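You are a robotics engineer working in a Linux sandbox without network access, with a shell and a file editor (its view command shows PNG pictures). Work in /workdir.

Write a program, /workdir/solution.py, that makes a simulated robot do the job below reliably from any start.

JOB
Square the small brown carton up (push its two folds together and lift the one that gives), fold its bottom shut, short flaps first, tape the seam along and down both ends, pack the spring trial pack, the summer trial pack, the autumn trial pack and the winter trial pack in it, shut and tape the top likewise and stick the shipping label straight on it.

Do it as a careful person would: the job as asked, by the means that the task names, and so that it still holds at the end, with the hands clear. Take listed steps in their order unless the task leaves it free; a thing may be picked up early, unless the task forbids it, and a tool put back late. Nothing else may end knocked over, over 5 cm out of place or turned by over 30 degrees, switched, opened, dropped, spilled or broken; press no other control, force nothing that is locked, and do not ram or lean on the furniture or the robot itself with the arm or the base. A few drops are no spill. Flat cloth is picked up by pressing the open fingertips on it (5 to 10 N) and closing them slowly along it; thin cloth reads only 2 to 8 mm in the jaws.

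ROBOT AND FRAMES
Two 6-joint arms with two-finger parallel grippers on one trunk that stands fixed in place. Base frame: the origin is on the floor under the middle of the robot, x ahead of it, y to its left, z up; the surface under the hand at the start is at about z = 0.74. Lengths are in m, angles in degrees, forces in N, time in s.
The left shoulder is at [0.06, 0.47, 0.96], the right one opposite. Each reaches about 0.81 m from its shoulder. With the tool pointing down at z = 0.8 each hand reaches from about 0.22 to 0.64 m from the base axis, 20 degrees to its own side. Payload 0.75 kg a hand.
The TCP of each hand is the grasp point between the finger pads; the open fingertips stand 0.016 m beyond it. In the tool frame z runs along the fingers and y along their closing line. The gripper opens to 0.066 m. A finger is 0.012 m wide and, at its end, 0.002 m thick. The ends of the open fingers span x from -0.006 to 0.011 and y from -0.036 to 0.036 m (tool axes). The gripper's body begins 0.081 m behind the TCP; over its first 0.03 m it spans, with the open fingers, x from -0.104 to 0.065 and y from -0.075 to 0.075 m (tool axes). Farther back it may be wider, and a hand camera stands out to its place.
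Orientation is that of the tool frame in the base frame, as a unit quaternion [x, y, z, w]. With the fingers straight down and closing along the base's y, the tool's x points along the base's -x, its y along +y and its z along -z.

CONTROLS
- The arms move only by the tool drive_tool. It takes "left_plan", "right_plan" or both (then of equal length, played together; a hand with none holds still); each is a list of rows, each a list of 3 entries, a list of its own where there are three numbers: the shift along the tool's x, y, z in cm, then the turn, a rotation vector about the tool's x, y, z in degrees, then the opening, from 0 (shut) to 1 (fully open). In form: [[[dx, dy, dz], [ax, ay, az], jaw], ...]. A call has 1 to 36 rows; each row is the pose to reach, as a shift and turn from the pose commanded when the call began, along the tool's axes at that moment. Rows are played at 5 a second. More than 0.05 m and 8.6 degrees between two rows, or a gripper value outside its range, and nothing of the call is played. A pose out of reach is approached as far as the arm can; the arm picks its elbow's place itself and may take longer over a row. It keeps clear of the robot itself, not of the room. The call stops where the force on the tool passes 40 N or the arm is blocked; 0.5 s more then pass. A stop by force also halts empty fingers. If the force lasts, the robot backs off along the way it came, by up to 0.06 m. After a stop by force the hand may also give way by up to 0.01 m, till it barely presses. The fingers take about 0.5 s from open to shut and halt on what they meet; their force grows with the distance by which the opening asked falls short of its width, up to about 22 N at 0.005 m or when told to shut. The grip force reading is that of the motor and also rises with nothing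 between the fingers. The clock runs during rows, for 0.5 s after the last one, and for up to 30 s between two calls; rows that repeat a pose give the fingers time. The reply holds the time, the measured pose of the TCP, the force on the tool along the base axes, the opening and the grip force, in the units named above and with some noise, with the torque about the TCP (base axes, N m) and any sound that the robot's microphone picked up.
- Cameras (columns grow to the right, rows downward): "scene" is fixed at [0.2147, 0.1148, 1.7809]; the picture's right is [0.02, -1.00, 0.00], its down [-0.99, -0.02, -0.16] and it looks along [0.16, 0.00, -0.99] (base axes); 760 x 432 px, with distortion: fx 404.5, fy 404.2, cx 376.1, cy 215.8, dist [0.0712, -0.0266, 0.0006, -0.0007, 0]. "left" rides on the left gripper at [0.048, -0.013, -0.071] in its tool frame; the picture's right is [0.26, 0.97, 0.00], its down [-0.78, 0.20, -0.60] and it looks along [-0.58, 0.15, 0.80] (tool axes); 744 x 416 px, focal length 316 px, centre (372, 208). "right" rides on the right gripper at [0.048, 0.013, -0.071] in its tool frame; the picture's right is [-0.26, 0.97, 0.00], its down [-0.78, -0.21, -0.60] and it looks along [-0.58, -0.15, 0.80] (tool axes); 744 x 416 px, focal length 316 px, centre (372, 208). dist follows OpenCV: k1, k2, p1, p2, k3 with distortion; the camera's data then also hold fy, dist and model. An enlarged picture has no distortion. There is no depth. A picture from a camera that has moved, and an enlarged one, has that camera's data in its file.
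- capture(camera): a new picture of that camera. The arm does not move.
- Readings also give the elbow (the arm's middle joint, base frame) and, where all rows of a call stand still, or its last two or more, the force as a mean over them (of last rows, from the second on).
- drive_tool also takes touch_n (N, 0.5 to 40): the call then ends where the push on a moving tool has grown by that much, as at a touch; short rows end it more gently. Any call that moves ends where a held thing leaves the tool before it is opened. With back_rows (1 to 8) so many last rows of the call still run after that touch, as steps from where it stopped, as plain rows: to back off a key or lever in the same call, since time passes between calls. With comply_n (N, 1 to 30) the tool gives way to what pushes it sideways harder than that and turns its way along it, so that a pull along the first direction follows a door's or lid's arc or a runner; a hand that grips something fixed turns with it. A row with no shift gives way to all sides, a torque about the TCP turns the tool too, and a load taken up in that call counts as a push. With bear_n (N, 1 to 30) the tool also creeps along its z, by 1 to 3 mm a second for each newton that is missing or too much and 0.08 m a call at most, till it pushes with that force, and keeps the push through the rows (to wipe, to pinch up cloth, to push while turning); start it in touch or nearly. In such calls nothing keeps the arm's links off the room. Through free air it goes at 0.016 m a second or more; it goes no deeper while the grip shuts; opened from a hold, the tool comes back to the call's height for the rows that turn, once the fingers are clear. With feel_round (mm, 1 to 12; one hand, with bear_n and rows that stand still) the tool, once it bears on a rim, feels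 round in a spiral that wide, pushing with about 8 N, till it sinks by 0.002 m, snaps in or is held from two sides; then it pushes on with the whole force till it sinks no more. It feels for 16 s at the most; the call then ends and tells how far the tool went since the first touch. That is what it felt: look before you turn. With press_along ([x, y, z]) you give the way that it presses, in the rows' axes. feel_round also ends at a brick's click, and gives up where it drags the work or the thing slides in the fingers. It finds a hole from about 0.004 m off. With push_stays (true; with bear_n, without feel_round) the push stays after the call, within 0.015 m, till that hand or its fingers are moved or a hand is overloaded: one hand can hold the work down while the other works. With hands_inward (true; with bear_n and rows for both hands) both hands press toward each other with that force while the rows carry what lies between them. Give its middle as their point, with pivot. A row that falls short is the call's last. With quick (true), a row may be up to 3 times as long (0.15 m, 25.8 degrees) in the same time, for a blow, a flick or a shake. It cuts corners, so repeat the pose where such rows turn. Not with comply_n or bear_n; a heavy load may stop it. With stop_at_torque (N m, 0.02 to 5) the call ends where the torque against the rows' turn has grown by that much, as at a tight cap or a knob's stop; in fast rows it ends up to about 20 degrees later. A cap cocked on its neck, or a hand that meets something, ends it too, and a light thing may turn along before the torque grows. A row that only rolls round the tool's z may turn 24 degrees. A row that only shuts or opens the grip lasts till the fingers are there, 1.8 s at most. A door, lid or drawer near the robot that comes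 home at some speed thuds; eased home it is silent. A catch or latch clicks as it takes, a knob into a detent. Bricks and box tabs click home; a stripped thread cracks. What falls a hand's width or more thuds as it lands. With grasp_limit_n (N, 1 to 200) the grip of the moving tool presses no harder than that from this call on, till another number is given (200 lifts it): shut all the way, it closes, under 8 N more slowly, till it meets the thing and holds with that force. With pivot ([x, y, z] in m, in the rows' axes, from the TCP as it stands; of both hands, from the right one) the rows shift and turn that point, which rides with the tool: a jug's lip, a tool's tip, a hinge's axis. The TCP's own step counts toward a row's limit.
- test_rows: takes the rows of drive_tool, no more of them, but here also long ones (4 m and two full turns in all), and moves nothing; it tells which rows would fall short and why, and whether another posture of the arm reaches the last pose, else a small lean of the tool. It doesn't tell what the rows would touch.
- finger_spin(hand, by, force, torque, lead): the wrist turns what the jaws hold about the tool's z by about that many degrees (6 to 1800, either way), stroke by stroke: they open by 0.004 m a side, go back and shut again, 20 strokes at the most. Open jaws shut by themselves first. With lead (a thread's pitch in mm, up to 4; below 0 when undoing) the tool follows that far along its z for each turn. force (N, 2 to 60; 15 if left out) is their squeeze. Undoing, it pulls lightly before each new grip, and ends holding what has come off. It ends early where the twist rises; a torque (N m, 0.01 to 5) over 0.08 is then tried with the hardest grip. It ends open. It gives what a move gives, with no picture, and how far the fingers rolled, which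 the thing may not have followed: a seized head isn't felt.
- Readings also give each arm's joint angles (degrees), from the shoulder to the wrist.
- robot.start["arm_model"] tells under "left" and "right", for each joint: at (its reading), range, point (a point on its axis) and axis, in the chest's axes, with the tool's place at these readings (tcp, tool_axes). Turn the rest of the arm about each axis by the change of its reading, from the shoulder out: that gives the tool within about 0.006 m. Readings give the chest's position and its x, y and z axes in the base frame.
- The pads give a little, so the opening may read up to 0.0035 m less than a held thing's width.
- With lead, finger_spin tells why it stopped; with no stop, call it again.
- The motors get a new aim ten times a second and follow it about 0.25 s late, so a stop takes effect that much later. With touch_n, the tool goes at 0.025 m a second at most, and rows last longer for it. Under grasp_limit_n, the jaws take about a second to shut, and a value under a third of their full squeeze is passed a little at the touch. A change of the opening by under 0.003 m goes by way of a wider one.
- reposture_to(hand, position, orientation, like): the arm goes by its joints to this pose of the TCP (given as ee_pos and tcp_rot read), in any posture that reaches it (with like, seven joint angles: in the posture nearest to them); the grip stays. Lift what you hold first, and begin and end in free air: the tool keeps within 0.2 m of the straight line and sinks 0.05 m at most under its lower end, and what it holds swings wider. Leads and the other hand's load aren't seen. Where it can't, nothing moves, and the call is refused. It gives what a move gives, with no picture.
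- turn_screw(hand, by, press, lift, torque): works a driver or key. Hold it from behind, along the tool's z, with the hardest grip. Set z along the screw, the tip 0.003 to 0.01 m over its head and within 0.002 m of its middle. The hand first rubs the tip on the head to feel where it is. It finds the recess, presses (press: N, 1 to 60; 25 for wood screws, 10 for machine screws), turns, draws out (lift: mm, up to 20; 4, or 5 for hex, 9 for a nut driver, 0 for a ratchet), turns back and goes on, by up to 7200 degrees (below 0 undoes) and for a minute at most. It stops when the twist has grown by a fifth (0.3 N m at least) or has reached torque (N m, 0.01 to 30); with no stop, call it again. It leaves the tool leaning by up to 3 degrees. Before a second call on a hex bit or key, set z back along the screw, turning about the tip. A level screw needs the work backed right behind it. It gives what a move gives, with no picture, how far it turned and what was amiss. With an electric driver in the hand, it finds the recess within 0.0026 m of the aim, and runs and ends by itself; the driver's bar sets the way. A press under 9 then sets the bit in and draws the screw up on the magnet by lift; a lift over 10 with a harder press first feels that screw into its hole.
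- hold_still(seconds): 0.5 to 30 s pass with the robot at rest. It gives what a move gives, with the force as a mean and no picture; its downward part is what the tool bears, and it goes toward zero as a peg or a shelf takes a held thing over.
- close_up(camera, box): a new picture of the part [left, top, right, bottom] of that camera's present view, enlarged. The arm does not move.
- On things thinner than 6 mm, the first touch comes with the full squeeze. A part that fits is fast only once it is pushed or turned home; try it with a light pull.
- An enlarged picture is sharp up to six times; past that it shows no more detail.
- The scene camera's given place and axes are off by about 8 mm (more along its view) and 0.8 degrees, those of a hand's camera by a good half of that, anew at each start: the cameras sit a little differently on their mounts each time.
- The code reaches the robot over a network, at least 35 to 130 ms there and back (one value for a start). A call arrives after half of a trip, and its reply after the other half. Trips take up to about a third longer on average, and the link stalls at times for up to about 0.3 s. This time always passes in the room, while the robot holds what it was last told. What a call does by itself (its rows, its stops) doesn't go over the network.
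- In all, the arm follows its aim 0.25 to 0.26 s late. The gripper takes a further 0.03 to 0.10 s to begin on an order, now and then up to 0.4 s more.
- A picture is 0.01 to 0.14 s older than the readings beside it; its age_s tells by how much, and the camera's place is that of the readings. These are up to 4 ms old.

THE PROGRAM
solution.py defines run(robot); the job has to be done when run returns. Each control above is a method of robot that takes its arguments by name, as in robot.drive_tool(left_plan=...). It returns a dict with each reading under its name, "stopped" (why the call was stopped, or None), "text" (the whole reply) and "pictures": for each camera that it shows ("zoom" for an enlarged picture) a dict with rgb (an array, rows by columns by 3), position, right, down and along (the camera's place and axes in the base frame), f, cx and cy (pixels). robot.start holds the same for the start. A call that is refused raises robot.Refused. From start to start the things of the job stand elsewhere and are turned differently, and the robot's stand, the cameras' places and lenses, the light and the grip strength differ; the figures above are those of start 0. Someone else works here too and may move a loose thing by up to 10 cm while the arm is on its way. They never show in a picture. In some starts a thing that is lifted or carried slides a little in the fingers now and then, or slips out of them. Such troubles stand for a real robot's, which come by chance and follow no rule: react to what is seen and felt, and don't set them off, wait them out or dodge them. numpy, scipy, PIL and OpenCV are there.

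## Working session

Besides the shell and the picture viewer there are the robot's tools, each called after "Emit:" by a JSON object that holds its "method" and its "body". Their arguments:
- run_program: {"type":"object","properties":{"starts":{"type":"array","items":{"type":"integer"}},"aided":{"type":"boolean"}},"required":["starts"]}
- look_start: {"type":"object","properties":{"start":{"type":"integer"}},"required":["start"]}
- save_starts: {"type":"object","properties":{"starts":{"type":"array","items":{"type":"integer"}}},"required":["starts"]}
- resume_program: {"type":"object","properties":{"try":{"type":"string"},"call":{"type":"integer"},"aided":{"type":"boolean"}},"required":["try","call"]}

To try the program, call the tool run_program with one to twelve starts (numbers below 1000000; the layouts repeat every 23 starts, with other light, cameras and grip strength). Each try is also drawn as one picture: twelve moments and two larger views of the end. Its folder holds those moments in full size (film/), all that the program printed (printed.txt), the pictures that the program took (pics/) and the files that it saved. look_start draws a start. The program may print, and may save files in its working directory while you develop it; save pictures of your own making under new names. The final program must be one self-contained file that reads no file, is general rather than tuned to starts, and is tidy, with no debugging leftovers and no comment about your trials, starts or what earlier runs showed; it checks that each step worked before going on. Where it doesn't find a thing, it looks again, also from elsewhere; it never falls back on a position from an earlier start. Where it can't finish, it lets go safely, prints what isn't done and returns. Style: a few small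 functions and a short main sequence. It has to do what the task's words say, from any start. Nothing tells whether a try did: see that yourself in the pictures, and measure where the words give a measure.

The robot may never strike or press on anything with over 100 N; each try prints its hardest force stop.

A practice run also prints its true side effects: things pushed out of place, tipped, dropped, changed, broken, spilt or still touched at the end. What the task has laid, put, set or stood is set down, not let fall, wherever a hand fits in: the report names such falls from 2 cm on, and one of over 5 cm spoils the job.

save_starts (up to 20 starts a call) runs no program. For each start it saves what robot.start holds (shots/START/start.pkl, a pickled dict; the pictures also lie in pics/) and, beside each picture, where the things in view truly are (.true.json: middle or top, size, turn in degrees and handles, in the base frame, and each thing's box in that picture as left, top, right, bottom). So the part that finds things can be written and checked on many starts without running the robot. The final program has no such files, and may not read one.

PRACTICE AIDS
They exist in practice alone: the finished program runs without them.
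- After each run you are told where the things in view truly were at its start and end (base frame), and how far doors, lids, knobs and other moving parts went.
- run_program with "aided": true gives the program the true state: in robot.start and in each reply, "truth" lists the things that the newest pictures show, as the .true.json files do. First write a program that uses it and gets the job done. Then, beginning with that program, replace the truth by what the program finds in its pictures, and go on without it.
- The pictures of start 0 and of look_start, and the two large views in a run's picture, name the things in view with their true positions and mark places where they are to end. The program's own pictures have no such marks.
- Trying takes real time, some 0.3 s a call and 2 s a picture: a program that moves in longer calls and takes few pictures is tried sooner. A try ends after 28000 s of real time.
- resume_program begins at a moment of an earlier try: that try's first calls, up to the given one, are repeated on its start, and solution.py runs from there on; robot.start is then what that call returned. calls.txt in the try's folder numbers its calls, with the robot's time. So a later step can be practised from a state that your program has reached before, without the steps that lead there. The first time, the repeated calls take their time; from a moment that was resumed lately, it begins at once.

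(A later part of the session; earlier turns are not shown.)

```bash
cd /workdir && sed -n 420,813p src/job.py; cat tmp/x3.py
```

```text
def square_up(rig, eye):
    C, angle = eye.tube(changed=True)
    if angle < 9:
        push_folds(rig, eye)
        C, angle = eye.tube(changed=True)
    elif angle < 45 and not close(C, site(eye, *OPENING), 0.05, 18):
        drag_flat(rig, eye)
        C, angle = eye.tube()
    if 9 <= angle < 65:
        overbend(rig, eye, C, angle)
        C, angle = eye.tube(changed=True)
    if angle < 65:
        raise Failed("the carton has sprung back")


def stand_up(rig, eye):
    """Take the squared carton by its two near short flaps and stand it up with these flaps on top."""
    def middle():
        C, angle = eye.tube()
        return C @ shift(0.085 * cosd(angle), 0, 0.076)

    def grip(side, M, back=0.0, jaw=0.0):
        lean = np.interp(eye.edge, [0.27, 0.315], [55, 68])
        return M @ finger([mirror(side) * 0.11, -0.095, 0.015], 90 + 12 * mirror(side), lean) @ shift(0, 0, -back), jaw

    M = approach(rig, middle, middle(), lambda s, M: grip(s, lifted(M, 0.1), 0.07)[0])
    both(rig, grip, (lifted(M, 0.022), 0.045, 1.0))
    both(rig, grip, (lifted(M, 0.005), 0, 1.0), step=0.012)
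    rig.move(0.0, 0.0)
    if min(rig.width(s) for s in SIDES) < 0.001:
        raise Failed("a short flap is not between the fingers")
    foot = FLAP + HEIGHT / 2
    goal = shift(0, -0.018, foot) @ site(eye, *FOLDING) @ turn(Z, -3)
    swing = [lifted(T, TABLE + 0.03 + foot * sind(a) + WIDTH / 2 * cosd(a) - T[2, 3]) @ turn(X, -a)
             for T, a in zip(between(M, goal, 1, 1, 6), range(15, 91, 15))]
    both(rig, grip, (lifted(M, 0.04),), *[(T,) for T in swing], step=0.015, angle=5)
    eye.standing = lifted(goal, UPSIDE_DOWN - foot)
    both(rig, grip, (lifted(goal, 0.003) @ turn(X, -90),), step=0.008)
    rig.move(1.0, 1.0)
    both(rig, grip, (shift(-0.012, 0, 0.05) @ goal @ turn(X, -82), 0.015, 1.0), step=0.015)
    park(rig)


def stand_on_end(rig, eye):
    if eye.standing is None:
        stand_up(rig, eye)
    eye.box(OPEN)


# -------------------------------------------------------- moving the carton

def upright(B):
    return B[2, 3] < TABLE + UPRIGHT + 0.01


def bring(rig, eye, state, goal, reach=0.02, angle=7):
    """Pinch the carton by its end walls and shift it until it stands at the goal; returns where it stands."""
    squeeze, up = (0.02, 0.006) if eye.packed else (0.013, 0.015)

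    def pinch(side, B, inset, up=0.0):
        lean, swing, roll = (42, np.interp(eye.edge, [0.26, 0.32], [15, 26]), 180) if side == "right" else (30, 0, 0)
        wall = [mirror(side) * (HINGE[0] + BOARD / 2 - inset), 0, 0]
        return B @ shift(0, 0, up - HEIGHT / 2) @ turn(X, swing) @ finger(wall, inward(side), lean, roll)

    B = eye.box(state)[0]
    goal = aim = lifted(site(eye, *goal), B[2, 3] - TABLE)
    for _ in range(3):
        if close(B, goal, reach, angle):
            return B
        B = approach(rig, lambda: eye.box(state)[0], B, lambda s, B: pinch(s, B, -0.04, 0.11))
        both(rig, pinch, (B, -0.025))
        both(rig, pinch, (B, squeeze), step=0.008)
        both(rig, pinch, *[(T, squeeze, up) for T in [B] + between(B, aim, 1, 10)], (aim, squeeze), step=0.012, angle=5)
        both(rig, pinch, (aim, 0), (aim, -0.028), step=0.008)
        both(rig, pinch, (aim, -0.028, 0.1))
        park(rig)
        B = eye.box(state, aim)[0]
        aim = shift(np.clip(goal[:3, 3] - B[:3, 3], -0.02, 0.02) / 2) @ goal
    if not close(B, goal, 2 * reach, 2 * angle):
        raise Failed("the carton has not followed the hands")
    return B


def roll_over(rig, eye):
    """Pinch the end walls between the shut fingertips, lift the carton and roll it onto its taped bottom."""
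    def pinch(side, M, angle, inset=0.018):
        wall = [mirror(side) * (HINGE[0] + BOARD / 2 - inset), 0, 0]
        return M @ turn(X, -angle) @ finger(wall, inward(side), 90 - 38 * cosd(angle), 90 * mirror(side))

    B = bring(rig, eye, SHUT, FOLDING)
    B = approach(rig, lambda: eye.box(SHUT)[0], B, lambda s, B: pinch(s, lifted(B, 0.044), 0, -0.045), 0.0)
    start, end = B @ shift(0, -0.003, -0.061), shift(-0.005, 0.035, 0.07) @ site(eye, *FOLDING)
    high = lifted(end, 0.105)
    both(rig, pinch, (start, 0, -0.025))
    both(rig, pinch, (start, 0), step=0.008)
    both(rig, pinch, (lifted(start, 0.025), 0), (high, 0), step=0.02)
    both(rig, pinch, *[(high, a) for a in np.linspace(0, 180, 27)[1:]], angle=8.5)
    eye.standing = lifted(end, UPRIGHT - 0.07)
    both(rig, pinch, (lifted(end, 0.03), 180), step=0.02)
    both(rig, pinch, (end, 180), (end, 180, 0), (end, 180, -0.025), step=0.008)
    both(rig, pinch, (lifted(end, 0.17), 180, -0.05))
    park(rig)


def turn_over(rig, eye):
    if not upright(eye.standing):
        roll_over(rig, eye)
    if eye.tape_on_top(eye.box(OPEN)[0]).mean() > 0.7:
        eye.standing = lifted(eye.standing, UPSIDE_DOWN - UPRIGHT)
        raise Failed("the carton has not turned with the hands")


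# ------------------------------------------------------------------- flaps

def edge_grip(side, B, angle, u=0.085, jaw=0.0):
    """A hand on its own end of a long flap that is folded by the angle: the left takes the far flap."""
    m = mirror(side)
    return B @ shift(0, -m * HINGE[1], 0) @ turn(X, -m * angle) @ finger([m * u, 0, 0.05], inward(side), 78, 180), jaw


def fold_short_flaps(rig, eye, B, give):
    """Push both short flaps down; the right hand, astride the near long flap, then rolls that over them."""
    def left(B, u, z, jaw=1.0):
        return B @ finger([-u, 0.03 - jaw * JAW / 2, z], 0, 55, 180), jaw

    def right(B, u, z, jaw=1.0, angle=0):
        return B @ shift(0, -HINGE[1], z) @ turn(X, -angle) @ finger([u, 0, 0.0003 * angle], 180, 48, 180), jaw

    def push(side, B, a, up=0.0, out=0.0):
        u, z = HINGE[0] + out - 0.04 * sind(a) + 0.004 * cosd(a), 0.04 * cosd(a) + 0.004 * sind(a) - 0.005
        return (left if side == "left" else right)(B, u, z + up)

    B = approach(rig, lambda: eye.box(OPEN)[0], B, lambda s, B: push(s, B, 0, 0.09, 0.035)[0])
    both(rig, push, (B, 0, 0.01, 0.025))
    both(rig, push, (B, 0, 0.008), (B, 25, 0.005), (B, 50), (B, 75, -0.002), (B, 90, -0.01), step=0.008); eye.note("short")
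    rig.move([left(B, 0.07, -0.011, j) for j in (0.8, 0.6, 0.4, 0.2, 0, 0)] + [left(B, 0.066, -0.018 - give, 0)],
             [right(B, 0.073, -0.007 - give, j) for j in (0.85, 0.7, 0.55, 0.4, 0.25, 0.16)] + [right(B, 0.074, -0.012 - give, 0.16)], step=0.008)
    rig.go("right", right(B, 0.074, -0.015 - give, 0.16, 32), right(B, 0.074, -0.01 - give, 0.16, 50), 0.05, step=0.008, angle=5); eye.note("tucked")
    rig.go("left", left(B, 0.085, 0.015, 0), left(B, 0.14, 0.04, 0), step=0.015)
    return B, [right(B, 0.074, -0.012 - give, 0.12, 34), right(B, 0.074, -0.005, 0.16, 18), right(B, 0.08, 0.012, 0.4, 18)]


def fold_long_flaps(rig, eye, B, far, unroll):
    """Roll both long flaps down by their ends, so that their creases give."""
    def grips(side, *angles):
        return [edge_grip(side, B, a) for a in angles]

    rig.go("left", edge_grip("left", B, far, 0.145, 0.8), step=0.015)
    rig.go("left", edge_grip("left", B, far, jaw=0.8), 0.0, step=0.012)
    if not 0.001 < rig.width("left") < 0.012:
        raise Failed("the far long flap is not between the fingers")
    rig.go("left", *grips("left", *np.linspace(far, 42, 5)[1:]), step=0.008, angle=6)
    rig.move(grips("left", 50, 55), unroll + [edge_grip("right", B, 18, 0.088, 0.55), 0.0], step=0.012); eye.note("out")
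    rig.move(grips("left", 55, 55, 55, 65, 75, 88), grips("right", 20, 35, 50, 62, 74, 88), step=0.008, angle=6); eye.note("near")
    both(rig, edge_grip, (B, 65), (B, 42), (B, 40, 0.085, 0.35), (B, 40, 0.145, 0.35), step=0.012)
    rig.move(**{s: (lifted(edge_grip(s, B, 20, 0.15)[0], 0.05), 1.0) for s in SIDES})
    park(rig)


def fold_flaps(rig, eye):
    """Fold the flaps that are on top, the short ones first; the long ones spring back halfway and hold them."""
    bring(rig, eye, OPEN, FOLDING, 0.05, 14)
    B, (_, far) = eye.box(OPEN)
    B, unroll = fold_short_flaps(rig, eye, B, 0.0 if upright(B) else 0.006)
    fold_long_flaps(rig, eye, B, far, unroll)
    if min(eye.box(FOLDED)[1]) < 26:
        raise Failed("the flaps have not stayed folded")


# -------------------------------------------------------------------- tape

def gun_grip(G):
    """The pose and posture that take the gun's handle, turned a little where that keeps the wrist off its limits."""
    options = []
    for by in range(-20, 21, 4):
        T = turn(Z, by, apply(G, HANDLE)) @ G @ holding(42)
        for near in ([0, 0, 90, 50, -30, 130], [0, 0, 90, 130, 30, 50]):
            q = [np.array(near, float)]
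            for h in (0, 0.04, 0.08, 0.12):
                q.append(joints("right", lifted(T, h), q[-1]) if q[-1] is not None else None)
            if q[-1] is not None and q[1][3] > 0 and q[1][5] > -10:
                options.append((min(20, *[min(margin(p), abs(p[4])) for p in q[1:]]) - 0.4 * abs(by), T, q[3]))
    if not options:
        raise Failed("the tape gun is out of reach")
    return max(options, key=lambda o: o[0])[1:]


def holding(droop):
    """The tool's pose in the gun's frame."""
    return tool(HANDLE, [sind(droop), 0, -cosd(droop)], x=X)


def take_gun(rig, eye):
    """Lift the tape gun by its handle; returns the pose in which it lay, one clear of the table, and the joint angles there."""
    for _ in range(4):
        G = eye.gun()
        T, q = gun_grip(G)
        rig.repose("right", lifted(T, 0.08), q)
        if eye.gun_stays(G):
            break
        rig.repose("right", rig.rest["right"], posture("right", rig.rest["right"]))
    else:
        raise Failed("the tape gun does not stay where it was seen")
    settle(rig, "right", lifted(T, 0.05))
    rig.go("right", lifted(rig.aim["right"], -0.05), step=0.012)
    rig.go("right", 0.0); eye.note("grasp")
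    if not 0.017 < rig.width("right") < 0.027:
        raise Failed("the tape gun's handle is not between the fingers")
    rig.load, away = ("right", "the tape gun"), (T[:3, 3] - shoulder("right")) * [1, 1, 0]
    high = shift(0.2 * Z - unit(away) * max(0, np.linalg.norm(away) - 0.4)) @ T
    rig.go("right", lifted(T, 0.06), step=0.01)
    rig.go("right", high, step=0.02)
    return T, high, rig.angles("right")


def return_gun(rig, T, high, q):
    rig.glide(right=(high, joints("right", high, q)), rate=6)
    rig.go("right", lifted(T, 0.08), lifted(T, 0.04), step=0.02)
    rig.load = None
    rig.go("right", lifted(T, -0.003), None, step=0.006)
    rig.go("right", 1.0)
    rig.go("right", lifted(T, 0.12), step=0.015)
    rig.repose("right", rig.rest["right"], posture("right", rig.rest["right"]))


class Roller:
    """The tape gun in the right hand, steered by its roller in the carton's frame."""

    def __init__(self, rig, B):
        self.rig, self.B, self.sag, self.held = rig, B, np.array([0, 0, 0.012]), inv(holding(45))

    def pose(self, p, pitch):
        """The tool's pose that has the roller at p and the gun pitched forward by so many degrees."""
        return self.B @ shift(p) @ turn(Y, pitch) @ tool([0, 0, 0], -Y, x=-Z) @ shift(-ROLLER) @ inv(self.held)

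    def now(self):
        return apply(inv(self.B) @ self.rig.pose("right") @ self.held, ROLLER)

    def go(self, T, step):
        self.rig.go("right", T, step=step, angle=6)
        return len(re.findall(r"\brip\b", self.rig.last["text"]))

    def to(self, u, z, pitch, tries=2, step=0.012):
        """Go through free air to a place in the seam's plane, correcting for the arm's sag."""
        for k in range(tries + 1):
            self.note(self.go(self.pose(self.sag + [u, 0, z], pitch), step))
            error = [u, 0, z] - self.now()
            if np.abs(error).max() > 0.045:
                raise Failed("the tape gun is caught")
            if np.abs(error).max() < 0.004 or k == tries:
                break
            self.sag = np.clip(self.sag + 0.7 * error, -0.025, 0.03)

    def roll(self, points, pitch, normal, force):
        """Press the roller on a face of the carton and take it through these points; returns how often the tape was heard to unroll."""
        rig, rips, off = self.rig, 0, self.sag.copy()
        lever = apply(inv(self.B) @ self.pose([0, 0, 0], pitch), [0, 0, 0])
        swing = unit(np.cross(Y, lever))
        swing = swing * (swing @ normal)                  # the gun gives way in the fingers, about them
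        for p in points:
            T, q = self.pose(p + off - 0.002 * force * swing, pitch), rig.angles("right")
            heard = self.go(biased("right", T, yielding("right", q, -force * self.B[:3, :3] @ normal, apply(self.held, ROLLER)), q), 0.008)
            error = p - self.now()
            if swing @ normal > 0.1:
                error -= 0.85 * max(0, error @ normal) * swing / (swing @ normal)
            off += 0.6 * (error - (error @ normal) * normal)
            rips += heard; self.note(heard, p, error)
        return rips

    def note(self, *a):
        pass


def hold_shut(rig, eye, B):
    """Press one long flap flat with each hand, then hold both with the left fingers astride the seam."""
    def press(side, B, v, z, jaw=0.0):
        m = mirror(side)
        return B @ (finger([0.03, -v, z], 165, 28, 180) if m > 0 else finger([-0.065, v, z], 0, 36)), jaw

    B = approach(rig, lambda: eye.box(FOLDED)[0], B, lambda s, B: press(s, B, 0.05, 0.11)[0], 0.0)
    both(rig, press, (B, 0.05, 0.06))
    both(rig, press, (B, 0.048, 0.03), (B, 0.041, 0.01), (B, 0.039, 0.002), step=0.007)
    bear(rig, 17, left=-Z, right=-Z); eye.note("pressed")
    rig.go("left", press("left", B, 0.036, 0.02), *[press("left", B, 0.036 * (1 - j), 0.02, j) for j in (0.25, 0.5, 0.75, 1)],
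           press("left", B, 0, -0.002, 1.0), step=0.008)
    bear(rig, 18, left=-Z)
    rig.go("right", press("right", B, 0.036, 0.01), press("right", B, 0.04, 0.09), step=0.015)
    park(rig, "right")
    B, flaps = eye.box(SHUT)
    if min(flaps) < 76:
        raise Failed("the long flaps are not pressed flat")
    return B


def lay_tape(rig, eye, gun):
    """Roll the tape up the right end wall, along the seam and down the left end wall."""
    wall, top = HINGE[0] + BOARD / 2 + 0.0115, 0.0135
    gun.to(wall + 0.035, -0.055, 20, 0, 0.02)
    gun.tape((wall, -0.055), (wall, -0.006), (20, 20), X, 12, 3)
    gun.to(wall + 0.012, top + 0.016, 16, 0)
    gun.tape((0.105, top), (0.012, top), (12, -8), Z, 14, 5)
    rig.go("left", lifted(rig.aim["left"], 0.07), step=0.008)
    aside = gun.B @ finger([-0.03, 0.052, 0.015], -65, 50)
    rig.go("left", (lifted(aside, 0.025), 0.0))
    settle(rig, "left", aside)
    rig.go("left", lifted(rig.aim["left"], -0.03), step=0.006)
    bear(rig, 18, left=-Z); eye.note("half", gun)
    gun.tape((0.02, top), (-0.104, top), (-8, -15), Z, 14, 6)
    gun.to(-0.115, top + 0.014, -30, 0)
    gun.to(-0.143, 0.012, -60, 0); eye.note("round", gun)
    gun.tape((-wall, -0.008), (-wall, -0.055), (-60, -60), -X, 12, 3); eye.note("down", gun)
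    gun.to(-0.15, -0.055, -60, 0)
    gun.to(-0.16, 0.07, -45, 0, 0.015)


def tape_seam(rig, eye):
    B = hold_shut(rig, eye, bring(rig, eye, FOLDED, TAPING, 0.018, 5))
    home, gun = take_gun(rig, eye), Roller(rig, B)
    try:
        T = gun.pose([0.17, 0, 0.05], 10)
        rig.glide(right=(T, joints("right", T, EASY)), rate=6)
        lay_tape(rig, eye, gun)
    finally:
        rig.go("left", lifted(rig.pose("left"), 0.08), step=0.012)
        park(rig, "left")
        if rig.load:
            u = gun.now()[0]
            gun.to(u + 0.02 * np.sign(u), 0.09, -20, 0, 0.02)
            gun.to(0.17, 0.08, 5, 0, 0.03)
            return_gun(rig, *home)
    B, flaps = eye.box(SHUT); log("  tape", ''.join('#' if t else '.' for t in eye.tape_on_top(B)))
    if min(flaps) < 80 or eye.tape_on_top(B).mean() < 0.85:
        raise Failed("the tape does not cover the seam")


# ------------------------------------------------------------------- label

def take_label(rig, eye):
    """Pinch the end of the label that stands out of the feeder and draw the label off."""
    def pinch(L, x, z=0.0):
        return L @ finger([x - LABEL[0] / 2, 0, z], 0, 70, -90)

    L = eye.label()
    for _ in range(4):
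        rig.fly(pinch(L, -0.05, 0.08), jaw=0.6)
        L, before = eye.label(), L
        if close(L, before, 0.015, 6):
            break
    rig.go("left", pinch(L, -0.025))
    off = settle(rig, "left", pinch(L, -0.025))
    rig.go("left", off @ pinch(L, 0.018), 0.0, step=0.01); eye.note("pinched")
    rig.go("left", off @ pinch(L, -0.045, 0.015), off @ pinch(L, -0.1, 0.06), off @ pinch(L, -0.11, 0.16), step=0.01)


def stick_label(rig, eye):
    """Lay the label along the top, hold it down with the right hand while the left lets go, and rub it on."""
    B = eye.box(SHUT)[0]
    L = B @ shift(0, 0.028, BOARD / 2)

    def hold(x, z):
        return L @ finger([0.018 - LABEL[0] / 2 + x, 0, z], 0, 70, -90)

    def rub(x, y, z, jaw=0.6):
        return L @ finger([x, y, z], 180, 25, 180), jaw

    take_label(rig, eye)
    rig.fly(hold(0.02, 0.1))
    off = settle(rig, "left", hold(0.02, 0.085)); eye.note("hover")
    rig.go("left", off @ hold(0.02, 0.06), off @ hold(0.006, 0.03), off @ hold(0, 0.008), step=0.006); eye.note("laid")
    rig.fly(right=rub(0.035, 0, 0.08)[0], jaw=0.6)
    rig.go("right", rub(0.035, 0, 0.02))
    rig.go("right", rub(0.035, 0, -0.012), rub(0.015, 0, -0.012), step=0.006); eye.note("held")
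    rig.go("left", 0.2, off @ hold(-0.04, 0.006), step=0.005); eye.note("out")
    rig.go("left", off @ hold(-0.1, 0.03), (off @ hold(-0.095, -0.03), 0.0), off @ hold(-0.072, -0.03), step=0.015); eye.note("alone")
    for jaw, start in ((0.6, 0.015), (0.25, 0.05), (0.95, 0.05)):
        rig.go("right", rub(start, 0, -0.012, jaw), rub(-0.058, 0, -0.012, jaw), rub(-0.058, 0, 0.025, jaw), rub(0.05, 0, 0.025, jaw), step=0.01); eye.note("rubbed")
    rig.move([off @ hold(-0.1, -0.03), off @ hold(-0.1, 0.1)], rub(0.05, 0, 0.08))
    park(rig); eye.note("end")
    B = eye.box(SHUT)[0]
    L = eye.fit_label(eye.view(block(B, [LENGTH, WIDTH, 0])), B @ shift(0, 0.028, BOARD / 2), 0.01)
    if L is None:
        raise Failed("the label is not on the carton")
    print("The label lies %.1f degrees off the carton's length." % abs(heading((inv(B) @ L)[:3, 0])))


# --------------------------------------------------------------------- job

STEPS = ([("getting the bearings", get_bearings)] + [("making room", set_aside, name) for name in PACKS]
         + [("squaring the carton up", square_up), ("standing it on end", stand_on_end),
            ("folding the bottom", fold_flaps), ("taping the bottom", tape_seam),
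            ("turning it over", turn_over), ("opening the top", spread_flap)]
         + [("packing the %s pack" % name, pack, name) for name in PACKS]
         + [("folding the top", fold_flaps), ("taping the top", tape_seam), ("sticking the label on", stick_label)])
def truehold(g,eye,gun):
    eye.view(block(gun.B,[0.3,0.2,0]),0.1); gun.held=inv(g.pose('right'))@gun.B@inv(BF(g))@gun_true(g); D=holding(45)@gun.held
    log('held #%d'%g.robot.n,(1000*(apply(D,ROLLER)-ROLLER)).round(),rotvec(D).round(1))
def x3(robot):
    global NOTES
    g,eye=job(robot,stop=8,notes=0); NOTES=2
    if g.k<8: return
    v=variant(['depth','side','top'])
    B=hold_shut(g,eye,bring(g,eye,FOLDED,TAPING,0.018,5))
    home=take_gun(g,eye); gun=Roller(g,B); eye.hand_view('left')
    T=gun.pose([0.17,0,0.05],10); g.glide(right=(T,joints('right',T,EASY)),rate=6); truehold(g,eye,gun)
    gun.to(0.05,0.1,-45,0,0.025); truehold(g,eye,gun); gun.to(0.11,0.035,0,1,0.025); truehold(g,eye,gun); eye.hand_view('left')
    wall,top=HINGE[0]+BOARD/2+0.0115,0.0135
    def cut(): gun.to(0.17,0.0,20,0,0.02); gun.to(0.17,0.07,5,0,0.02); truehold(g,eye,gun)
    if v!='top':
        for f,y in ([(5,0),(8,0),(11,0),(14,0)] if v=='depth' else [(12,0.026),(12,-0.018),(12,0.012),(12,0)]):
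            log('WALL',f,y); gun.to(wall+0.03,-0.02,30,0,0.02); gun.to(wall+0.016,-0.06,30,1)
            gun.roll([np.array([wall,y,z]) for z in (-0.06,-0.06,-0.052,-0.044,-0.036,-0.028,-0.02,-0.012,-0.004)],30,X,f); eye.hand_view('left')
            gun.to(wall+0.02,-0.006,30,0); cut()
    else:
        for f,y in [(4,0),(7,0),(12,0.026),(12,-0.018),(10,0)]:
            log('TOP',f,y); gun.to(0.108,top+0.016,-10,1,0.02)
            gun.roll([np.array([x,y,top]) for x in (0.108,0.108,0.1,0.09,0.08,0.07,0.06,0.05,0.04,0.03)],-10,Z,f); eye.hand_view('left')
            gun.to(0.03,top+0.03,-10,0); gun.to(0.17,0.08,5,0,0.02); truehold(g,eye,gun)
    return_gun(g,*home); g.fly(right=B@finger([0.2,0,0.0],180,15),jaw=1.0); eye.hand_view('right'); park(g,'right'); eye.view(block(B,[0.3,0.2,0]),0.03); let_go(g); eye.view(block(B,[0.3,0.2,0]),0.03)
```

Emit:
{"method": "run_program", "body": {"starts": [1,16,21], "aided": true}}

```text
start 1: the program ran to its end; ended at 432 s after 227 calls; force stops 0; side effects: trial carton back bottom is still touched; trial carton front bottom is still touched; picture: runs/094_start1/film.png
truly, at the start (base frame, m): small brown carton middle [0.471, -0.083, 0.742], turned -66.0 degrees; spring trial pack middle [0.389, 0.313, 0.76], turned -138.0 degrees; small brown carton inside top [0.43, -0.101, 0.818], turned -66.0 degrees; summer trial pack middle [0.411, 0.158, 0.76], turned 133.0 degrees; autumn trial pack middle [0.486, 0.291, 0.76], turned -173.0 degrees; winter trial pack middle [0.525, 0.174, 0.76], turned -89.0 degrees; shipping label middle [0.652, 0.165, 0.815], turned -118.0 degrees; small brown carton left bottom flap middle [0.379, -0.085, 0.748], turned to 0.0 degrees (shut 90.0, open 0.0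); small brown carton front bottom flap middle [0.389, -0.119, 0.742], turned to 0.0 degrees (shut 90.0, open 0.0); small brown carton left wall middle [0.456, -0.051, 0.748], turned to 2.0 degrees (shut 90.0, open 0.0); small brown carton left top flap middle [0.534, -0.017, 0.748], turned to 0.0 degrees (shut 90.0, open 0.0); small brown carton back bottom flap middle [0.449, -0.256, 0.751], turned to 0.0 degrees (shut 90.0, open 0.0); small brown carton front top flap middle [0.552, -0.047, 0.742], turned to 0.0 degrees (shut 90.0, open 0.0); small brown carton back wall middle [0.531, -0.22, 0.751], turned to 178.0 degrees (shut 90.0, open 0.0); label feeder middle [0.675, 0.153, 0.777], turned -118.0 degrees; small brown carton back top flap middle [0.612, -0.184, 0.751], turned to 0.0 degrees (shut 90.0, open 0.0)
truly, at the end (base frame, m): small brown carton middle [0.359, -0.182, 0.866], turned -39.0 degrees; spring trial pack middle [0.389, 0.313, 0.76], turned -138.0 degrees; small brown carton inside top [0.407, -0.123, 0.911], turned -39.0 degrees; summer trial pack middle [0.528, 0.423, 0.76], turned 90.0 degrees; autumn trial pack middle [0.486, 0.291, 0.76], turned -173.0 degrees; winter trial pack middle [0.589, 0.324, 0.76], turned -89.0 degrees; shipping label middle [0.652, 0.165, 0.815], turned -118.0 degrees; small brown carton back bottom flap middle [0.433, -0.093, 0.921], turned to 84.4 degrees (shut 90.0, open 0.0); small brown carton front bottom flap middle [0.383, -0.153, 0.919], turned to 87.5 degrees (shut 90.0, open 0.0); small brown carton back wall middle [0.456, -0.064, 0.866], turned to 90.7 degrees (shut 90.0, open 0.0); small brown carton right bottom flap middle [0.465, -0.169, 0.913], turned to 89.5 degrees (shut 90.0, open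 0.0); red tape gun middle [0.574, -0.504, 0.769], turned 25.0 degrees; small brown carton left top flap middle [0.321, -0.053, 0.781], turned to 1.1 degrees (shut 90.0, open 0.0); small brown carton right wall middle [0.495, -0.193, 0.866], turned to 89.3 degrees (shut 90.0, open 0.0); small brown carton front top flap middle [0.361, -0.18, 0.778], turned to 4.4 degrees (shut 90.0, open 0.0); small brown carton right top flap middle [0.495, -0.193, 0.781], turned to -0.0 degrees (shut 90.0, open 0.0)
truly, parts that move: small brown carton left bottom flap turns from 90 (shut) to 0 (open) degrees: 0 at the start, -8.3 to 104.6 on the way, 89.7 at the end; small brown carton front bottom flap turns from 90 (shut) to 0 (open) degrees: 0 at the start, -1.5 to 90.3 on the way, 87.5 at the end; small brown carton left wall turns from 90 (shut) to 0 (open) degrees: 2 at the start, 2 to 135 on the way, 89.3 at the end; small brown carton left top flap turns from 90 (shut) to 0 (open) degrees: 0 at the start, 0 to 5.2 on the way, 1.1 at the end; small brown carton back bottom flap turns from 90 (shut) to 0 (open) degrees: 0 at the start, -1.5 to 90.3 on the way, 84.4 at the end; small brown carton front top flap turns from 90 (shut) to 0 (open) degrees: 0 at the start, -1.9 to 4.7 on the way, 4.4 at the end; small brown carton back wall turns from 90 (shut) to 0 (open) degrees: 178 at the start, 45 to 178 on the way, 90.7 at the end; small brown carton back top flap turns from 90 (shut) to 0 (open) degrees: 0 at the start, -3 to 0 on the way, -3 at the end

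start 16: the program ran to its end; ended at 607 s after 378 calls; force stops 0; side effects: none; picture: runs/094_start16/film.png
truly, at the start (base frame, m): spring trial pack middle [0.298, 0.165, 0.76], turned -164.0 degrees; small brown carton inside top [0.317, -0.099, 0.818], turned -94.0 degrees; summer trial pack middle [0.489, 0.309, 0.76], turned -56.0 degrees; autumn trial pack middle [0.506, 0.165, 0.76], turned 118.0 degrees; winter trial pack middle [0.321, 0.291, 0.76], turned 90.0 degrees; shipping label middle [0.615, 0.195, 0.815], turned -99.0 degrees; small brown carton left wall middle [0.364, -0.067, 0.748], turned to 2.0 degrees (shut 90.0, open 0.0); small brown carton left bottom flap middle [0.279, -0.062, 0.748], turned to 0.0 degrees (shut 90.0, open 0.0); small brown carton front bottom flap middle [0.273, -0.096, 0.742], turned to 0.0 degrees (shut 90.0, open 0.0); small brown carton left top flap middle [0.449, -0.073, 0.748], turned to 0.0 degrees (shut 90.0, open 0.0); small brown carton front top flap middle [0.45, -0.108, 0.742], turned to 0.0 degrees (shut 90.0, open 0.0); small brown carton back wall middle [0.352, -0.252, 0.751], turned to 178.0 degrees (shut 90.0, open 0.0); small brown carton back bottom flap middle [0.263, -0.246, 0.751], turned to 0.0 degrees (shut 90.0, open 0.0); small brown carton back top flap middle [0.44, -0.258, 0.751], turned to 0.0 degrees (shut 90.0, open 0.0); label feeder middle [0.641, 0.191, 0.777], turned -99.0 degrees; leaflet middle [0.729, -0.133, 0.873], turned -80.0 degrees
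truly, at the end (base frame, m): small brown carton middle [0.318, -0.181, 0.866], turned -40.0 degrees; spring trial pack middle [0.451, 0.418, 0.76], turned -90.0 degrees; small brown carton inside top [0.367, -0.122, 0.911], turned -40.0 degrees; summer trial pack middle [0.489, 0.309, 0.76], turned -56.0 degrees; autumn trial pack middle [0.331, 0.418, 0.76], turned 90.0 degrees; winter trial pack middle [0.321, 0.291, 0.76], turned 90.0 degrees; shipping label middle [0.615, 0.195, 0.815], turned -99.0 degrees; small brown carton front bottom flap middle [0.343, -0.151, 0.917], turned to 90.3 degrees (shut 90.0, open 0.0); small brown carton right bottom flap middle [0.427, -0.169, 0.913], turned to 89.9 degrees (shut 90.0, open 0.0); red tape gun middle [0.449, -0.516, 0.769], turned 10.0 degrees; small brown carton right wall middle [0.456, -0.195, 0.866], turned to 87.9 degrees (shut 90.0, open 0.0); small brown carton front top flap middle [0.319, -0.18, 0.778], turned to 1.4 degrees (shut 90.0, open 0.0); small brown carton left bottom flap middle [0.312, -0.077, 0.913], turned to 89.9 degrees (shut 90.0, open 0.0); small brown carton back bottom flap middle [0.396, -0.095, 0.917], turned to 90.3 degrees (shut 90.0, open 0.0); small brown carton right top flap middle [0.455, -0.195, 0.782], turned to -0.0 degrees (shut 90.0, open 0.0); small brown carton left wall middle [0.283, -0.052, 0.866], turned to 87.9 degrees (shut 90.0, open 0.0)
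truly, parts that move: small brown carton left wall turns from 90 (shut) to 0 (open) degrees: 2 at the start, 2 to 135 on the way, 87.9 at the end; small brown carton left bottom flap turns from 90 (shut) to 0 (open) degrees: 0 at the start, -9.5 to 104.6 on the way, 89.9 at the end; small brown carton front bottom flap turns from 90 (shut) to 0 (open) degrees: 0 at the start, -1.5 to 90.3 on the way, 90.3 at the end; small brown carton left top flap turns from 90 (shut) to 0 (open) degrees: 0 at the start, 0 to 2.9 on the way, 1 at the end; small brown carton front top flap turns from 90 (shut) to 0 (open) degrees: 0 at the start, -1.5 to 4.7 on the way, 1.4 at the end; small brown carton back wall turns from 90 (shut) to 0 (open) degrees: 178 at the start, 45 to 178 on the way, 92.1 at the end; small brown carton back bottom flap turns from 90 (shut) to 0 (open) degrees: 0 at the start, -1.3 to 90.3 on the way, 90.3 at the end; small brown carton back top flap turns from 90 (shut) to 0 (open) degrees: 0 at the start, -2.4 to 0 on the way, -0.1 at the end

start 21: the program ran to its end; ended at 587 s after 358 calls; force stops 0; side effects: none; picture: runs/094_start21/film.png
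truly, at the start (base frame, m): spring trial pack middle [0.394, 0.375, 0.76], turned 46.0 degrees; small brown carton inside top [0.368, -0.083, 0.818], turned -82.0 degrees; summer trial pack middle [0.333, 0.224, 0.76], turned -175.0 degrees; autumn trial pack middle [0.417, 0.261, 0.76], turned 5.0 degrees; winter trial pack middle [0.439, 0.14, 0.76], turned -23.0 degrees; shipping label middle [0.543, 0.276, 0.815], turned -90.0 degrees; small brown carton left bottom flap middle [0.323, -0.054, 0.748], turned to 0.0 degrees (shut 90.0, open 0.0); small brown carton left wall middle [0.407, -0.043, 0.748], turned to 2.0 degrees (shut 90.0, open 0.0); small brown carton front bottom flap middle [0.324, -0.089, 0.742], turned to 0.0 degrees (shut 90.0, open 0.0); label feeder middle [0.569, 0.276, 0.777], turned -90.0 degrees; small brown carton left top flap middle [0.491, -0.031, 0.748], turned to 0.0 degrees (shut 90.0, open 0.0); small brown carton front top flap middle [0.5, -0.065, 0.742], turned to 0.0 degrees (shut 90.0, open 0.0); small brown carton back bottom flap middle [0.344, -0.238, 0.751], turned to 0.0 degrees (shut 90.0, open 0.0); small brown carton back wall middle [0.432, -0.226, 0.751], turned to 178.0 degrees (shut 90.0, open 0.0); small brown carton back top flap middle [0.52, -0.214, 0.751], turned to 0.0 degrees (shut 90.0, open 0.0)
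truly, at the end (base frame, m): small brown carton middle [0.328, -0.181, 0.866], turned -40.0 degrees; spring trial pack middle [0.394, 0.375, 0.76], turned 46.0 degrees; small brown carton inside top [0.377, -0.121, 0.911], turned -40.0 degrees; summer trial pack middle [0.302, 0.318, 0.76], turned -120.0 degrees; autumn trial pack middle [0.417, 0.261, 0.76], turned 5.0 degrees; winter trial pack middle [0.544, 0.417, 0.76], turned 90.0 degrees; shipping label middle [0.543, 0.276, 0.815], turned -90.0 degrees; small brown carton front bottom flap middle [0.353, -0.151, 0.917], turned to 90.0 degrees (shut 90.0, open 0.0); small brown carton right bottom flap middle [0.433, -0.168, 0.913], turned to 89.7 degrees (shut 90.0, open 0.0); red tape gun middle [0.466, -0.42, 0.769], turned 22.0 degrees; small brown carton right wall middle [0.463, -0.192, 0.866], turned to 90.5 degrees (shut 90.0, open 0.0); small brown carton front top flap middle [0.329, -0.18, 0.778], turned to 1.4 degrees (shut 90.0, open 0.0); small brown carton left bottom flap middle [0.32, -0.074, 0.913], turned to 89.7 degrees (shut 90.0, open 0.0); small brown carton back bottom flap middle [0.401, -0.09, 0.917], turned to 89.9 degrees (shut 90.0, open 0.0); small brown carton right top flap middle [0.463, -0.192, 0.782], turned to -0.0 degrees (shut 90.0, open 0.0); small brown carton left wall middle [0.291, -0.049, 0.866], turned to 90.5 degrees (shut 90.0, open 0.0)
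truly, parts that move: small brown carton left bottom flap turns from 90 (shut) to 0 (open) degrees: 0 at the start, -7.4 to 105.1 on the way, 89.7 at the end; small brown carton left wall turns from 90 (shut) to 0 (open) degrees: 2 at the start, 2 to 135 on the way, 90.5 at the end; small brown carton front bottom flap turns from 90 (shut) to 0 (open) degrees: 0 at the start, 0 to 90.3 on the way, 90 at the end; small brown carton left top flap turns from 90 (shut) to 0 (open) degrees: 0 at the start, 0 to 1.5 on the way, 1 at the end; small brown carton front top flap turns from 90 (shut) to 0 (open) degrees: 0 at the start, -0.8 to 6 on the way, 1.4 at the end; small brown carton back bottom flap turns from 90 (shut) to 0 (open) degrees: 0 at the start, 0 to 90.3 on the way, 89.9 at the end; small brown carton back wall turns from 90 (shut) to 0 (open) degrees: 178 at the start, 45 to 178 on the way, 89.5 at the end; small brown carton back top flap turns from 90 (shut) to 0 (open) degrees: 0 at the start, -4.5 to 0 on the way, -0.5 at the end
```

```bash
cd /workdir; cat src/dev.py src/aided.py; for k in 1 16 21; do echo == $k; tail -n 12 runs/094_start$k/log.txt | cut -c1-220; done
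```

```text
# ================= development only
import pickle, time, os, sys, json, copy, glob
np.set_printoptions(precision=4, suppress=True, linewidth=200)
LOG=open('log.txt','a') if os.path.basename(os.path.dirname(os.getcwd()))=='runs' else sys.stdout
def log(*a):
    print(*a,file=LOG); LOG.flush()
def print(*a,**k):
    import builtins; builtins.print(*a,**k)
    if not k and LOG is not sys.stdout: log('PRINT',*a)
class Spy:
    def __init__(s,robot):
        s.g=None; s.eye=None; s.r=robot; s.start=robot.start; s.Refused=robot.Refused; s.n=0; s.truth={}; s.now={}; s.note(robot.start)
    def note(s,r):
        if 'truth' in r:
            s.now={t['name'].replace('small brown carton','C').strip():t for t in r['truth']}
            s.truth.update(s.now)
    def __getattr__(s,name):
        f=getattr(s.r,name)
        def call(**kw):
            if s.g is not None and s.n: snap(s.g,str(s.n))
            r=f(**kw); s.n+=1; s.note(r)
            lines=[l for l in r['text'].split('\n') if not l.strip().startswith(('clock','left_','right_','chest','left j','right j','stops so far')) and l.strip() and 'times; it has' not in l and not (l.startswith('heard: rip') and 'snap' not in l)]
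            if (r.get('stopped') and 'as much as was asked' not in r['stopped']) or (not r.get('stopped') and lines and name not in('capture','close_up')): log('  #%d %s:'%(s.n,name),str(r.get('stopped') or '')[:90],'|',' / '.join(l[:200] for l in lines if l not in str(r.get('stopped')) and str(r.get('stopped')) not in l))
            if name in('capture','close_up') and s.eye is not None:
                pic=dict(r['pictures']['zoom' if name=='close_up' else kw['camera']]); pic['rgb']=cv2.imencode('.png',pic['rgb'],[cv2.IMWRITE_PNG_COMPRESSION,1])[1]
                fr=sys._getframe(1); tags=[]
                while fr and len(tags)<1:
                    if fr.f_code.co_name not in('look','view','hand_view','find','area','search','from_above','<lambda>'): tags.append(fr.f_code.co_name)
                    fr=fr.f_back
                os.makedirs('data',exist_ok=True)
                pickle.dump(dict(tag=tags[0],camera=kw['camera'],pic=pic,now=s.now,truth=dict(s.truth),last={a:b for a,b in s.g.last.items() if a not in('pictures','truth')},bias=s.g.bias,eye=eye_state(s.eye)),open('data/%04d_%s_%s.pkl'%(s.n,tags[0],kw['camera'] if name=='capture' or kw['camera']!='scene' else 'zoom'),'wb'))
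            return r
        return call
Rig.warn=lambda s,side,worst,B,q: worst<0 and log('  LIMIT',side,round(worst,1),B[:3,3],q.round(0))
def eye_state(e):
    d={k:v for k,v in e.__dict__.items() if k!='rig'}
    if 'whole' in d: d['whole']={k:v for k,v in d['whole'].__dict__.items() if k not in('rgb','light','chroma','hidden')}
    return d
def show(g,h,tag=''):
    P=g.pose(h); A=g.aim[h]
    log(tag,h[0],'#%d t%.0f'%(g.robot.n,g.last['clock']),'p',P[:3,3],'e',((P-A)[:3,3]*1000).round(0),rotvec(P@inv(A)).round(1),'F',g.force(h),'M',g.last[h+'_moment'],'w',g.width(h),'q',g.angles(h).round(0))
def snap(g,name):
    os.makedirs('ck',exist_ok=True)
    d={k:v for k,v in g.__dict__.items() if k!='robot'}
    d['last']={k:v for k,v in d['last'].items() if k!='pictures'}; d['aim']=g.aim
    pickle.dump((d,eye_state(g.robot.eye) if g.robot.eye else None,g.robot.n,g.robot.truth),open('ck/%s.pkl'%name,'wb'))
def begin(robot,run=None,name=None):
    spy=Spy(robot)
    if run is None:
        g=Rig(spy); eye=Seen(g); g.k=0; g.task=''
    else:
        d,e,n,truth=pickle.load(open(sorted(glob.glob('/workdir/runs/%s*/ck/%s.pkl'%(run,name)),key=len)[0],'rb')); d.pop('aim'); g=Rig.__new__(Rig); g.__dict__.update(d); g.robot=spy; spy.n=n; spy.truth={**truth,**spy.truth}
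        eye=Seen.__new__(Seen); eye.__dict__.update(e); eye.rig=g; w=View.__new__(View); w.__dict__.update(e['whole']); eye.whole=w
        log('resumed at',n,'clock',g.last['clock'],robot.start.get('clock'))
    spy.g=g; spy.eye=eye; return g,eye
def CF(g):
    t=g.robot.truth
    if 'C' in g.robot.now or 'C inside' not in g.robot.now:
        c=t['C']; return shift(c['centre'][0],c['centre'][1],0.74)@turn(Z,c['yaw'])
    c=t['C inside']; return shift(c['top'][0],c['top'][1],0.74)@turn(Z,c['yaw'])@shift(0,0.045,0)
def twall(g):
    t=g.robot.now
    for k in('C left wall','C right wall'):
        if k in t: return t[k]['now']
    if 'C back wall' in t: return 180-t['C back wall']['now']
    return g.robot.truth['C left wall']['now']
def BF(g):
    t=g.robot.now
    if 'C' in t:
        c=t['C']; up=c['centre'][2]>0.83; a=twall(g)
        return place(c['centre'][0],c['centre'][1],c['yaw'],0.917 if up else 0.845)@shift(0.075*cosd(a),0.0768*sind(a) if up else -0.0768*sind(a),0)
    t=t.get('C inside') or g.robot.truth['C inside']
    return place(t['top'][0],t['top'][1],t['yaw'],0.917 if t['top'][2]>0.88 else 0.845)
def tflaps(g):
    up=BF(g)[2,3]>0.88; w='bottom' if up else 'top'
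    return [round(g.robot.truth.get('C %s %s flap'%(n,w),{}).get('now',0)) for n in ('front' if up else 'back','back' if up else 'front','left','right')]
def TP(g,name):
    t=g.robot.truth[name]; return place(t['centre'][0],t['centre'][1],t['yaw'])
def GF(g):
    t=g.robot.truth['red tape gun']; return place(t['centre'][0],t['centre'][1],t['yaw'],0.769)@shift(0.036,0.008,0)
def gun_true(g):
    t=g.robot.truth['red tape gun']; c=np.array(t['centre']); d=np.array(t['handles'][0])-c
    y=(g.pose('right')@inv(holding(45)))[:3,1]
    A=tool(c,d,y=y); R=tool([-0.036,-0.008,0],[-0.0943,-0.0167,0],y=Y)
    return A@inv(R)
def dump(g,*keys):
    for k,v in sorted(g.robot.now.items()):
        if k.startswith(keys or 'C'): log('   ',k,{a:b for a,b in v.items() if a not in('name','box','moves','shut_open','handles','size')})
def variant(options):
    import fcntl
    with open('/workdir/tmp/counter','a+') as f:
        fcntl.flock(f,fcntl.LOCK_EX); f.seek(0); n=len(f.read()); f.write('x')
    v=options[n%len(options)]; log('VARIANT',v,time.strftime('%H:%M:%S')); return v
class Dry:
    """kinematic stand-in for the robot"""
    Refused=Exception; n=0
    def __init__(s,aim=None,q=None):
        s.aim=aim or {h:finger([0.27,-0.43*mirror(h),1.02],0,10) for h in SIDES}; s.q=q or {h:joints(h,s.aim[h],np.array([0,0,90,0,60,0.])) for h in SIDES}
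        s.w={h:0.066 for h in SIDES}; s.t=0; s.verbose=False; s.start=s.reply()
    def reply(s):
        r={'clock':s.t,'text':'','stopped':None,'pictures':{}}
        for h in SIDES:
            r.update({h+'_ee_pos':s.aim[h][:3,3].tolist(),h+'_tcp_rot':Rotation.from_matrix(s.aim[h][:3,:3]).as_quat().tolist(),h+'_joint angles':np.insert(s.q[h],2,0).tolist(),h+'_gripper_width':s.w[h],h+'_ft_force':[0,0,0],h+'_moment':[0,0,0]})
        return r
    def drive_tool(s,**kw):
        out=''
        for h in SIDES:
            rows=kw.get(h+'_plan')
            if not rows: continue
            n=len(rows)
            A=s.aim[h]; worst=99; fast=0; low=99
            for d,a,j in rows:
                T=A@twist([*(np.array(d)/100),*a]); q=joints(h,T,s.q[h]); worst=min(worst,margin(q))
                if q is not None: fast=max(fast,np.abs(q-s.q[h]).max()); s.q[h]=q; low=min(low,q[2])
            s.aim[h]=T; s.w[h]=j*JAW
            out+=' %s m%.0f f%.0f e%.0f %s'%(h[0],worst,fast,low,s.q[h].round(0).astype(int))
        s.t+=n/5+0.5; print('  dry t%.0f'%s.t,out); return s.reply()
    def reposture_to(s,hand,position,orientation,like):
        T=shift(position); T[:3,:3]=Rotation.from_quat(orientation).as_matrix(); s.aim[hand]=T; s.q[hand]=joints(hand,T,np.delete(like,2)); print('  repose',hand,s.q[hand].round(0)); return s.reply()
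    def capture(s,**k): return s.reply()
    close_up=hold_still=capture
def dry(): return Rig(Dry())
def diff(A,B,period=360): return '(%.0f %.0f %.1f)'%(*(1000*(A-B)[:2,3]),wrap(heading(A[:3,0])-heading(B[:3,0]),period))
def safe(f):
    def h(*a,**k):
        try: f(*a,**k)
        except (KeyError,IndexError) as e: log('   (no truth)',repr(e))
    return h
def at3(T): return '%.3f %.3f %.0f'%tuple(numbers(T))
class Seen(Eye):
    """the real eye, with its answers logged beside the truth"""
    def watch(s,f,report,*a,**k):
        t=time.process_time()
        try: r=f(s,*a,**k)
        except Failed:
            log('  NOT SEEN',f.__name__,'#%d'%s.rig.robot.n,'match %.2f'%getattr(s,'match',0)); raise
        safe(lambda: log('  %s #%d'%(f.__name__,s.rig.robot.n),report(s.rig,r),'m%.2f'%getattr(s,'match',0),'%.1fs'%(time.process_time()-t)))(); return r
    def tube(s,**k): return s.watch(Eye.tube,lambda g,r:'%s a%.0f true a%.0f err %s'%(at3(r[0]),r[1],twall(g),diff(r[0],CF(g))),**k)
    def box(s,*a): return s.watch(Eye.box,lambda g,r:'%s %s f%s true %s w%.0f t%s err %s'%(a[0],at3(r[0]),np.round(r[1]).astype(int),tflaps(g),twall(g),g.robot.now.get('C',{}).get('tilt'),diff(r[0],BF(g))),*a)
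    def pack(s,n): return s.watch(Eye.pack,lambda g,r:'%s %s %s err %s tilt %s'%(n,at3(r[0]),'' if (r[1]==PACK).all() else r[1],diff(r[0],TP(g,n+' trial pack'),180),g.robot.truth[n+' trial pack']['tilt']),n)
    def gun(s): return s.watch(Eye.gun,lambda g,r:'%s err %s'%(at3(r),diff(r,GF(g))))
    def label(s): return s.watch(Eye.label,lambda g,r:'%s err %s'%(at3(r),diff(r,TP(g,'shipping label')@turn(Z,90),180)))
    def in_carton(s,n): return s.watch(Eye.in_carton,lambda g,r:'%s %s at %s tilt %s'%(n,r,apply(inv(BF(g)),g.robot.truth[n+' trial pack']['centre']).round(3),g.robot.truth[n+' trial pack']['tilt']),n)
    def find_edge(s):
        Eye.find_edge(s); log('  edge %.3f'%s.edge,'cam',s.whole.camera[:3,3],'rest',s.rig.rest['right'][:2,3])
    def trim_wrist(s,side):
        Eye.trim_wrist(s,side); log('  bias',side,s.rig.bias[side].round(1))
    @safe
    def note(s,tag,gun=None):
        g=s.rig; t=g.robot.truth
        if not NOTES or not t: return
        F=[g.force(h).round(0).astype(int) for h in SIDES]
        if tag=='grasp': s.view(gun_shape(GF(g)),0.05); log('    grasp',apply(inv(GF(g)),g.pose('right')[:3,3])-HANDLE,g.width('right')); return
        if not isinstance(tag,str): s.view(tube_shape(*s.lying),0.06); log('   ',tag,'#%d'%g.robot.n,round(twall(g)),at3(CF(g)),*F); return
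        s.view(block(s.standing,[0.24,0.2,0]),0.06); B=BF(g); x=''
        if gun: G=inv(B)@gun_true(g); x='roller %s phi %.0f read %s'%(apply(G,ROLLER).round(3),heading([-G[2,0],-G[0,0]]),gun.now().round(3))
        elif 'label' in g.task:
            l=t['shipping label']; x='label %s %s %s'%(apply(inv(B),l['centre']).round(3),round(wrap(l['yaw']+90-heading(B[:3,0]))),l['tilt'])
        log('   ',tag,'#%d'%g.robot.n,at3(B),tflaps(g),*F,x)
NOTES=1
def roller_note(s,rips,p=None,error=None):
    g=s.rig; x=''; mm=lambda v:str((1000*np.array(v)).round().astype(int)).replace('  ',' ')
    if p is None and not rips: return
    if NOTES>1:
        g.robot.eye.view(block(s.B,[0.24,0.2,0]),0.06); G=inv(BF(g))@gun_true(g); x='true %s phi %.0f'%(mm(apply(G,ROLLER)),heading([-G[2,0],-G[0,0]]))
    log('   #%d'%g.robot.n,*(('want',mm(p),'err',mm(error)) if p is not None else ()),'read',mm(s.now()),x,'F',(s.B[:3,:3].T@g.force('right')).round().astype(int),'RIP '*rips)
Roller.note=roller_note
def job(robot,run=None,ck=None,stop=None,tries=3,notes=1,skip=()):
    global NOTES; NOTES=notes
    g,eye=begin(robot,run,ck)
    for k,(what,step,*a) in list(enumerate(STEPS))[g.k:stop]:
        if k in skip: continue
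        g.task=what; g.k=k; snap(g,'s%d'%k); log('==',k,what,'call',g.robot.n,'t',g.last['clock'])
        try: persist(g,eye,step,*a,tries=tries)
        except (Failed,robot.Refused) as e: log('GAVE UP',what,e); return g,eye
    g.k=k+1; snap(g,'s%d'%(k+1)); log('FINISHED call',g.robot.n,'t',g.last['clock']); return g,eye
def guarded(f):
    import traceback
    try: f()
    except Exception as e: log('CRASH',repr(e)[:300],' < '.join('%s:%d'%(t.name,t.lineno) for t in traceback.extract_tb(e.__traceback__)[::-1][:8]))
== 1
VARIANT depth 03:27:39
  box #192 folded 0.389 -0.034 -82 f[37 38] true [37, 38, 86, 86] w90 t90 err (-2 -3 0.1) m0.96 0.6s
  box #194 folded 0.389 -0.034 -82 f[37 37] true [37, 38, 86, 86] w90 t90 err (-2 -2 0.1) m0.96 0.7s
  box #201 folded 0.404 -0.122 -43 f[37 37] true [37, 37, 86, 86] w90 t90 err (-3 -4 -0.5) m0.95 0.7s
  box #203 folded 0.404 -0.122 -43 f[37 37] true [37, 37, 86, 86] w90 t90 err (-3 -4 -0.9) m0.94 0.6s
    pressed #209 0.409 -0.121 -40 [90, 90, 90, 90] [ 1 -1 17] [ 3  1 17] 
  box #214 shut 0.403 -0.125 -39 f[89 89] true [90, 90, 90, 90] w89 t90 err (-5 -2 0.0) m0.96 0.7s
  gun #216 0.624 -0.474 24 err (-4 -7 0.8) m0.95 1.2s
  stays 0.96 [ 0.0023 -0.0017 -0.4169]
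    grasp [-0.0103 -0.0032 -0.0035] 0.0218
  #227 drive_tool: stopped in row 8 (right hand): the held thing left the tool; the commanded pose is now the | 
CRASH Slipped('the tape gun has slipped out of the fingers') play:332 < <genexpr>:293 < move:293 < go:296 < take_gun:1462 < x3:1835 < <lambda>:1852 < guarded:1824
== 16
   #339 want [108  0 14] err [-1 1 1] read [109 -1 12] true [106 -5 13] phi -8 F [1 3 6] RIP 
   #341 want [108  0 14] err [-1 2 1] read [109 -2 12] true [106 -5 13] phi -8 F [1 2 4] 
   #343 want [100  0 14] err [-8 1 1] read [108 -1 12] true [104 -4 13] phi -9 F [3 4 6] 
   #345 want [90 0 14] err [-1 0 1] read [91 0 12] true [89 -3 13] phi -9 F [2 5 6] 
   #347 want [80 0 14] err [-1 0 1] read [81 0 12] true [79 -1 13] phi -10 F [2 4 4] RIP 
   #349 want [70 0 14] err [-1 0 1] read [71 0 12] true [68 -2 13] phi -9 F [1 5 5] RIP 
   #351 want [60 0 14] err [-1 0 1] read [61 0 12] true [58 -3 13] phi -9 F [3 4 6] 
   #353 want [50 0 14] err [1 0 1] read [49 0 12] true [46 -3 13] phi -9 F [1 4 6] RIP 
   #355 want [40 0 14] err [-2 -1 1] read [42 1 12] true [39 -1 14] phi -10 F [2 4 7] 
   #357 want [30 0 14] err [ 1 -1 1] read [29 1 12] true [27 0 13] phi -10 F [1 4 4] RIP 
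  #360 drive_tool:  | heard: snap
held #361 [ 8. -0. 28.] [ 1.3 -6.2 -0.2]
== 21
   #319 want [125  0 -60] err [ 2 -2 2] read [114  2 -54] true [126  1 -64] phi 22 F [15  6 -4] 
   #321 want [125  0 -60] err [ 2 -2 2] read [114  2 -54] true [125  0 -63] phi 23 F [14  5 -6] 
   #323 want [125  0 -52] err [2 2 6] read [113 -2 -49] true [125 -3 -59] phi 22 F [11  1 -7] 
   #325 want [125  0 -44] err [2 2 3] read [112 -2 -38] true [127 -4 -49] phi 21 F [ 9  1 -8] RIP 
   #327 want [125  0 -36] err [ 2 1 -1] read [112 -1 -25] true [128 -2 -37] phi 20 F [ 8 -1 -8] RIP 
   #329 want [125  0 -28] err [ 2 -1 -3] read [111  1 -15] true [127 -1 -27] phi 20 F [ 8 -1 -7] 
   #331 want [125  0 -20] err [ 2 0 -1] read [112  0 -9] true [126  1 -19] phi 21 F [ 7 -1 -8] 
   #333 want [125  0 -12] err [ 2 0 -2] read [111  0  0] true [125  0 -10] phi 21 F [ 7 -2 -8] RIP 
   #335 want [125  0 -4] err [2 1 1] read [111 -1  6] true [126 -2 -5] phi 20 F [ 7 -2 -7] 
   #338 read [143  3  9] true [143  0  5] phi 28 F [-7 -5 -7] RIP 
held #341 [ 13.   6. -24.] [-1.2  6.4  1.9]
  #342 drive_tool:  | heard: snap
```

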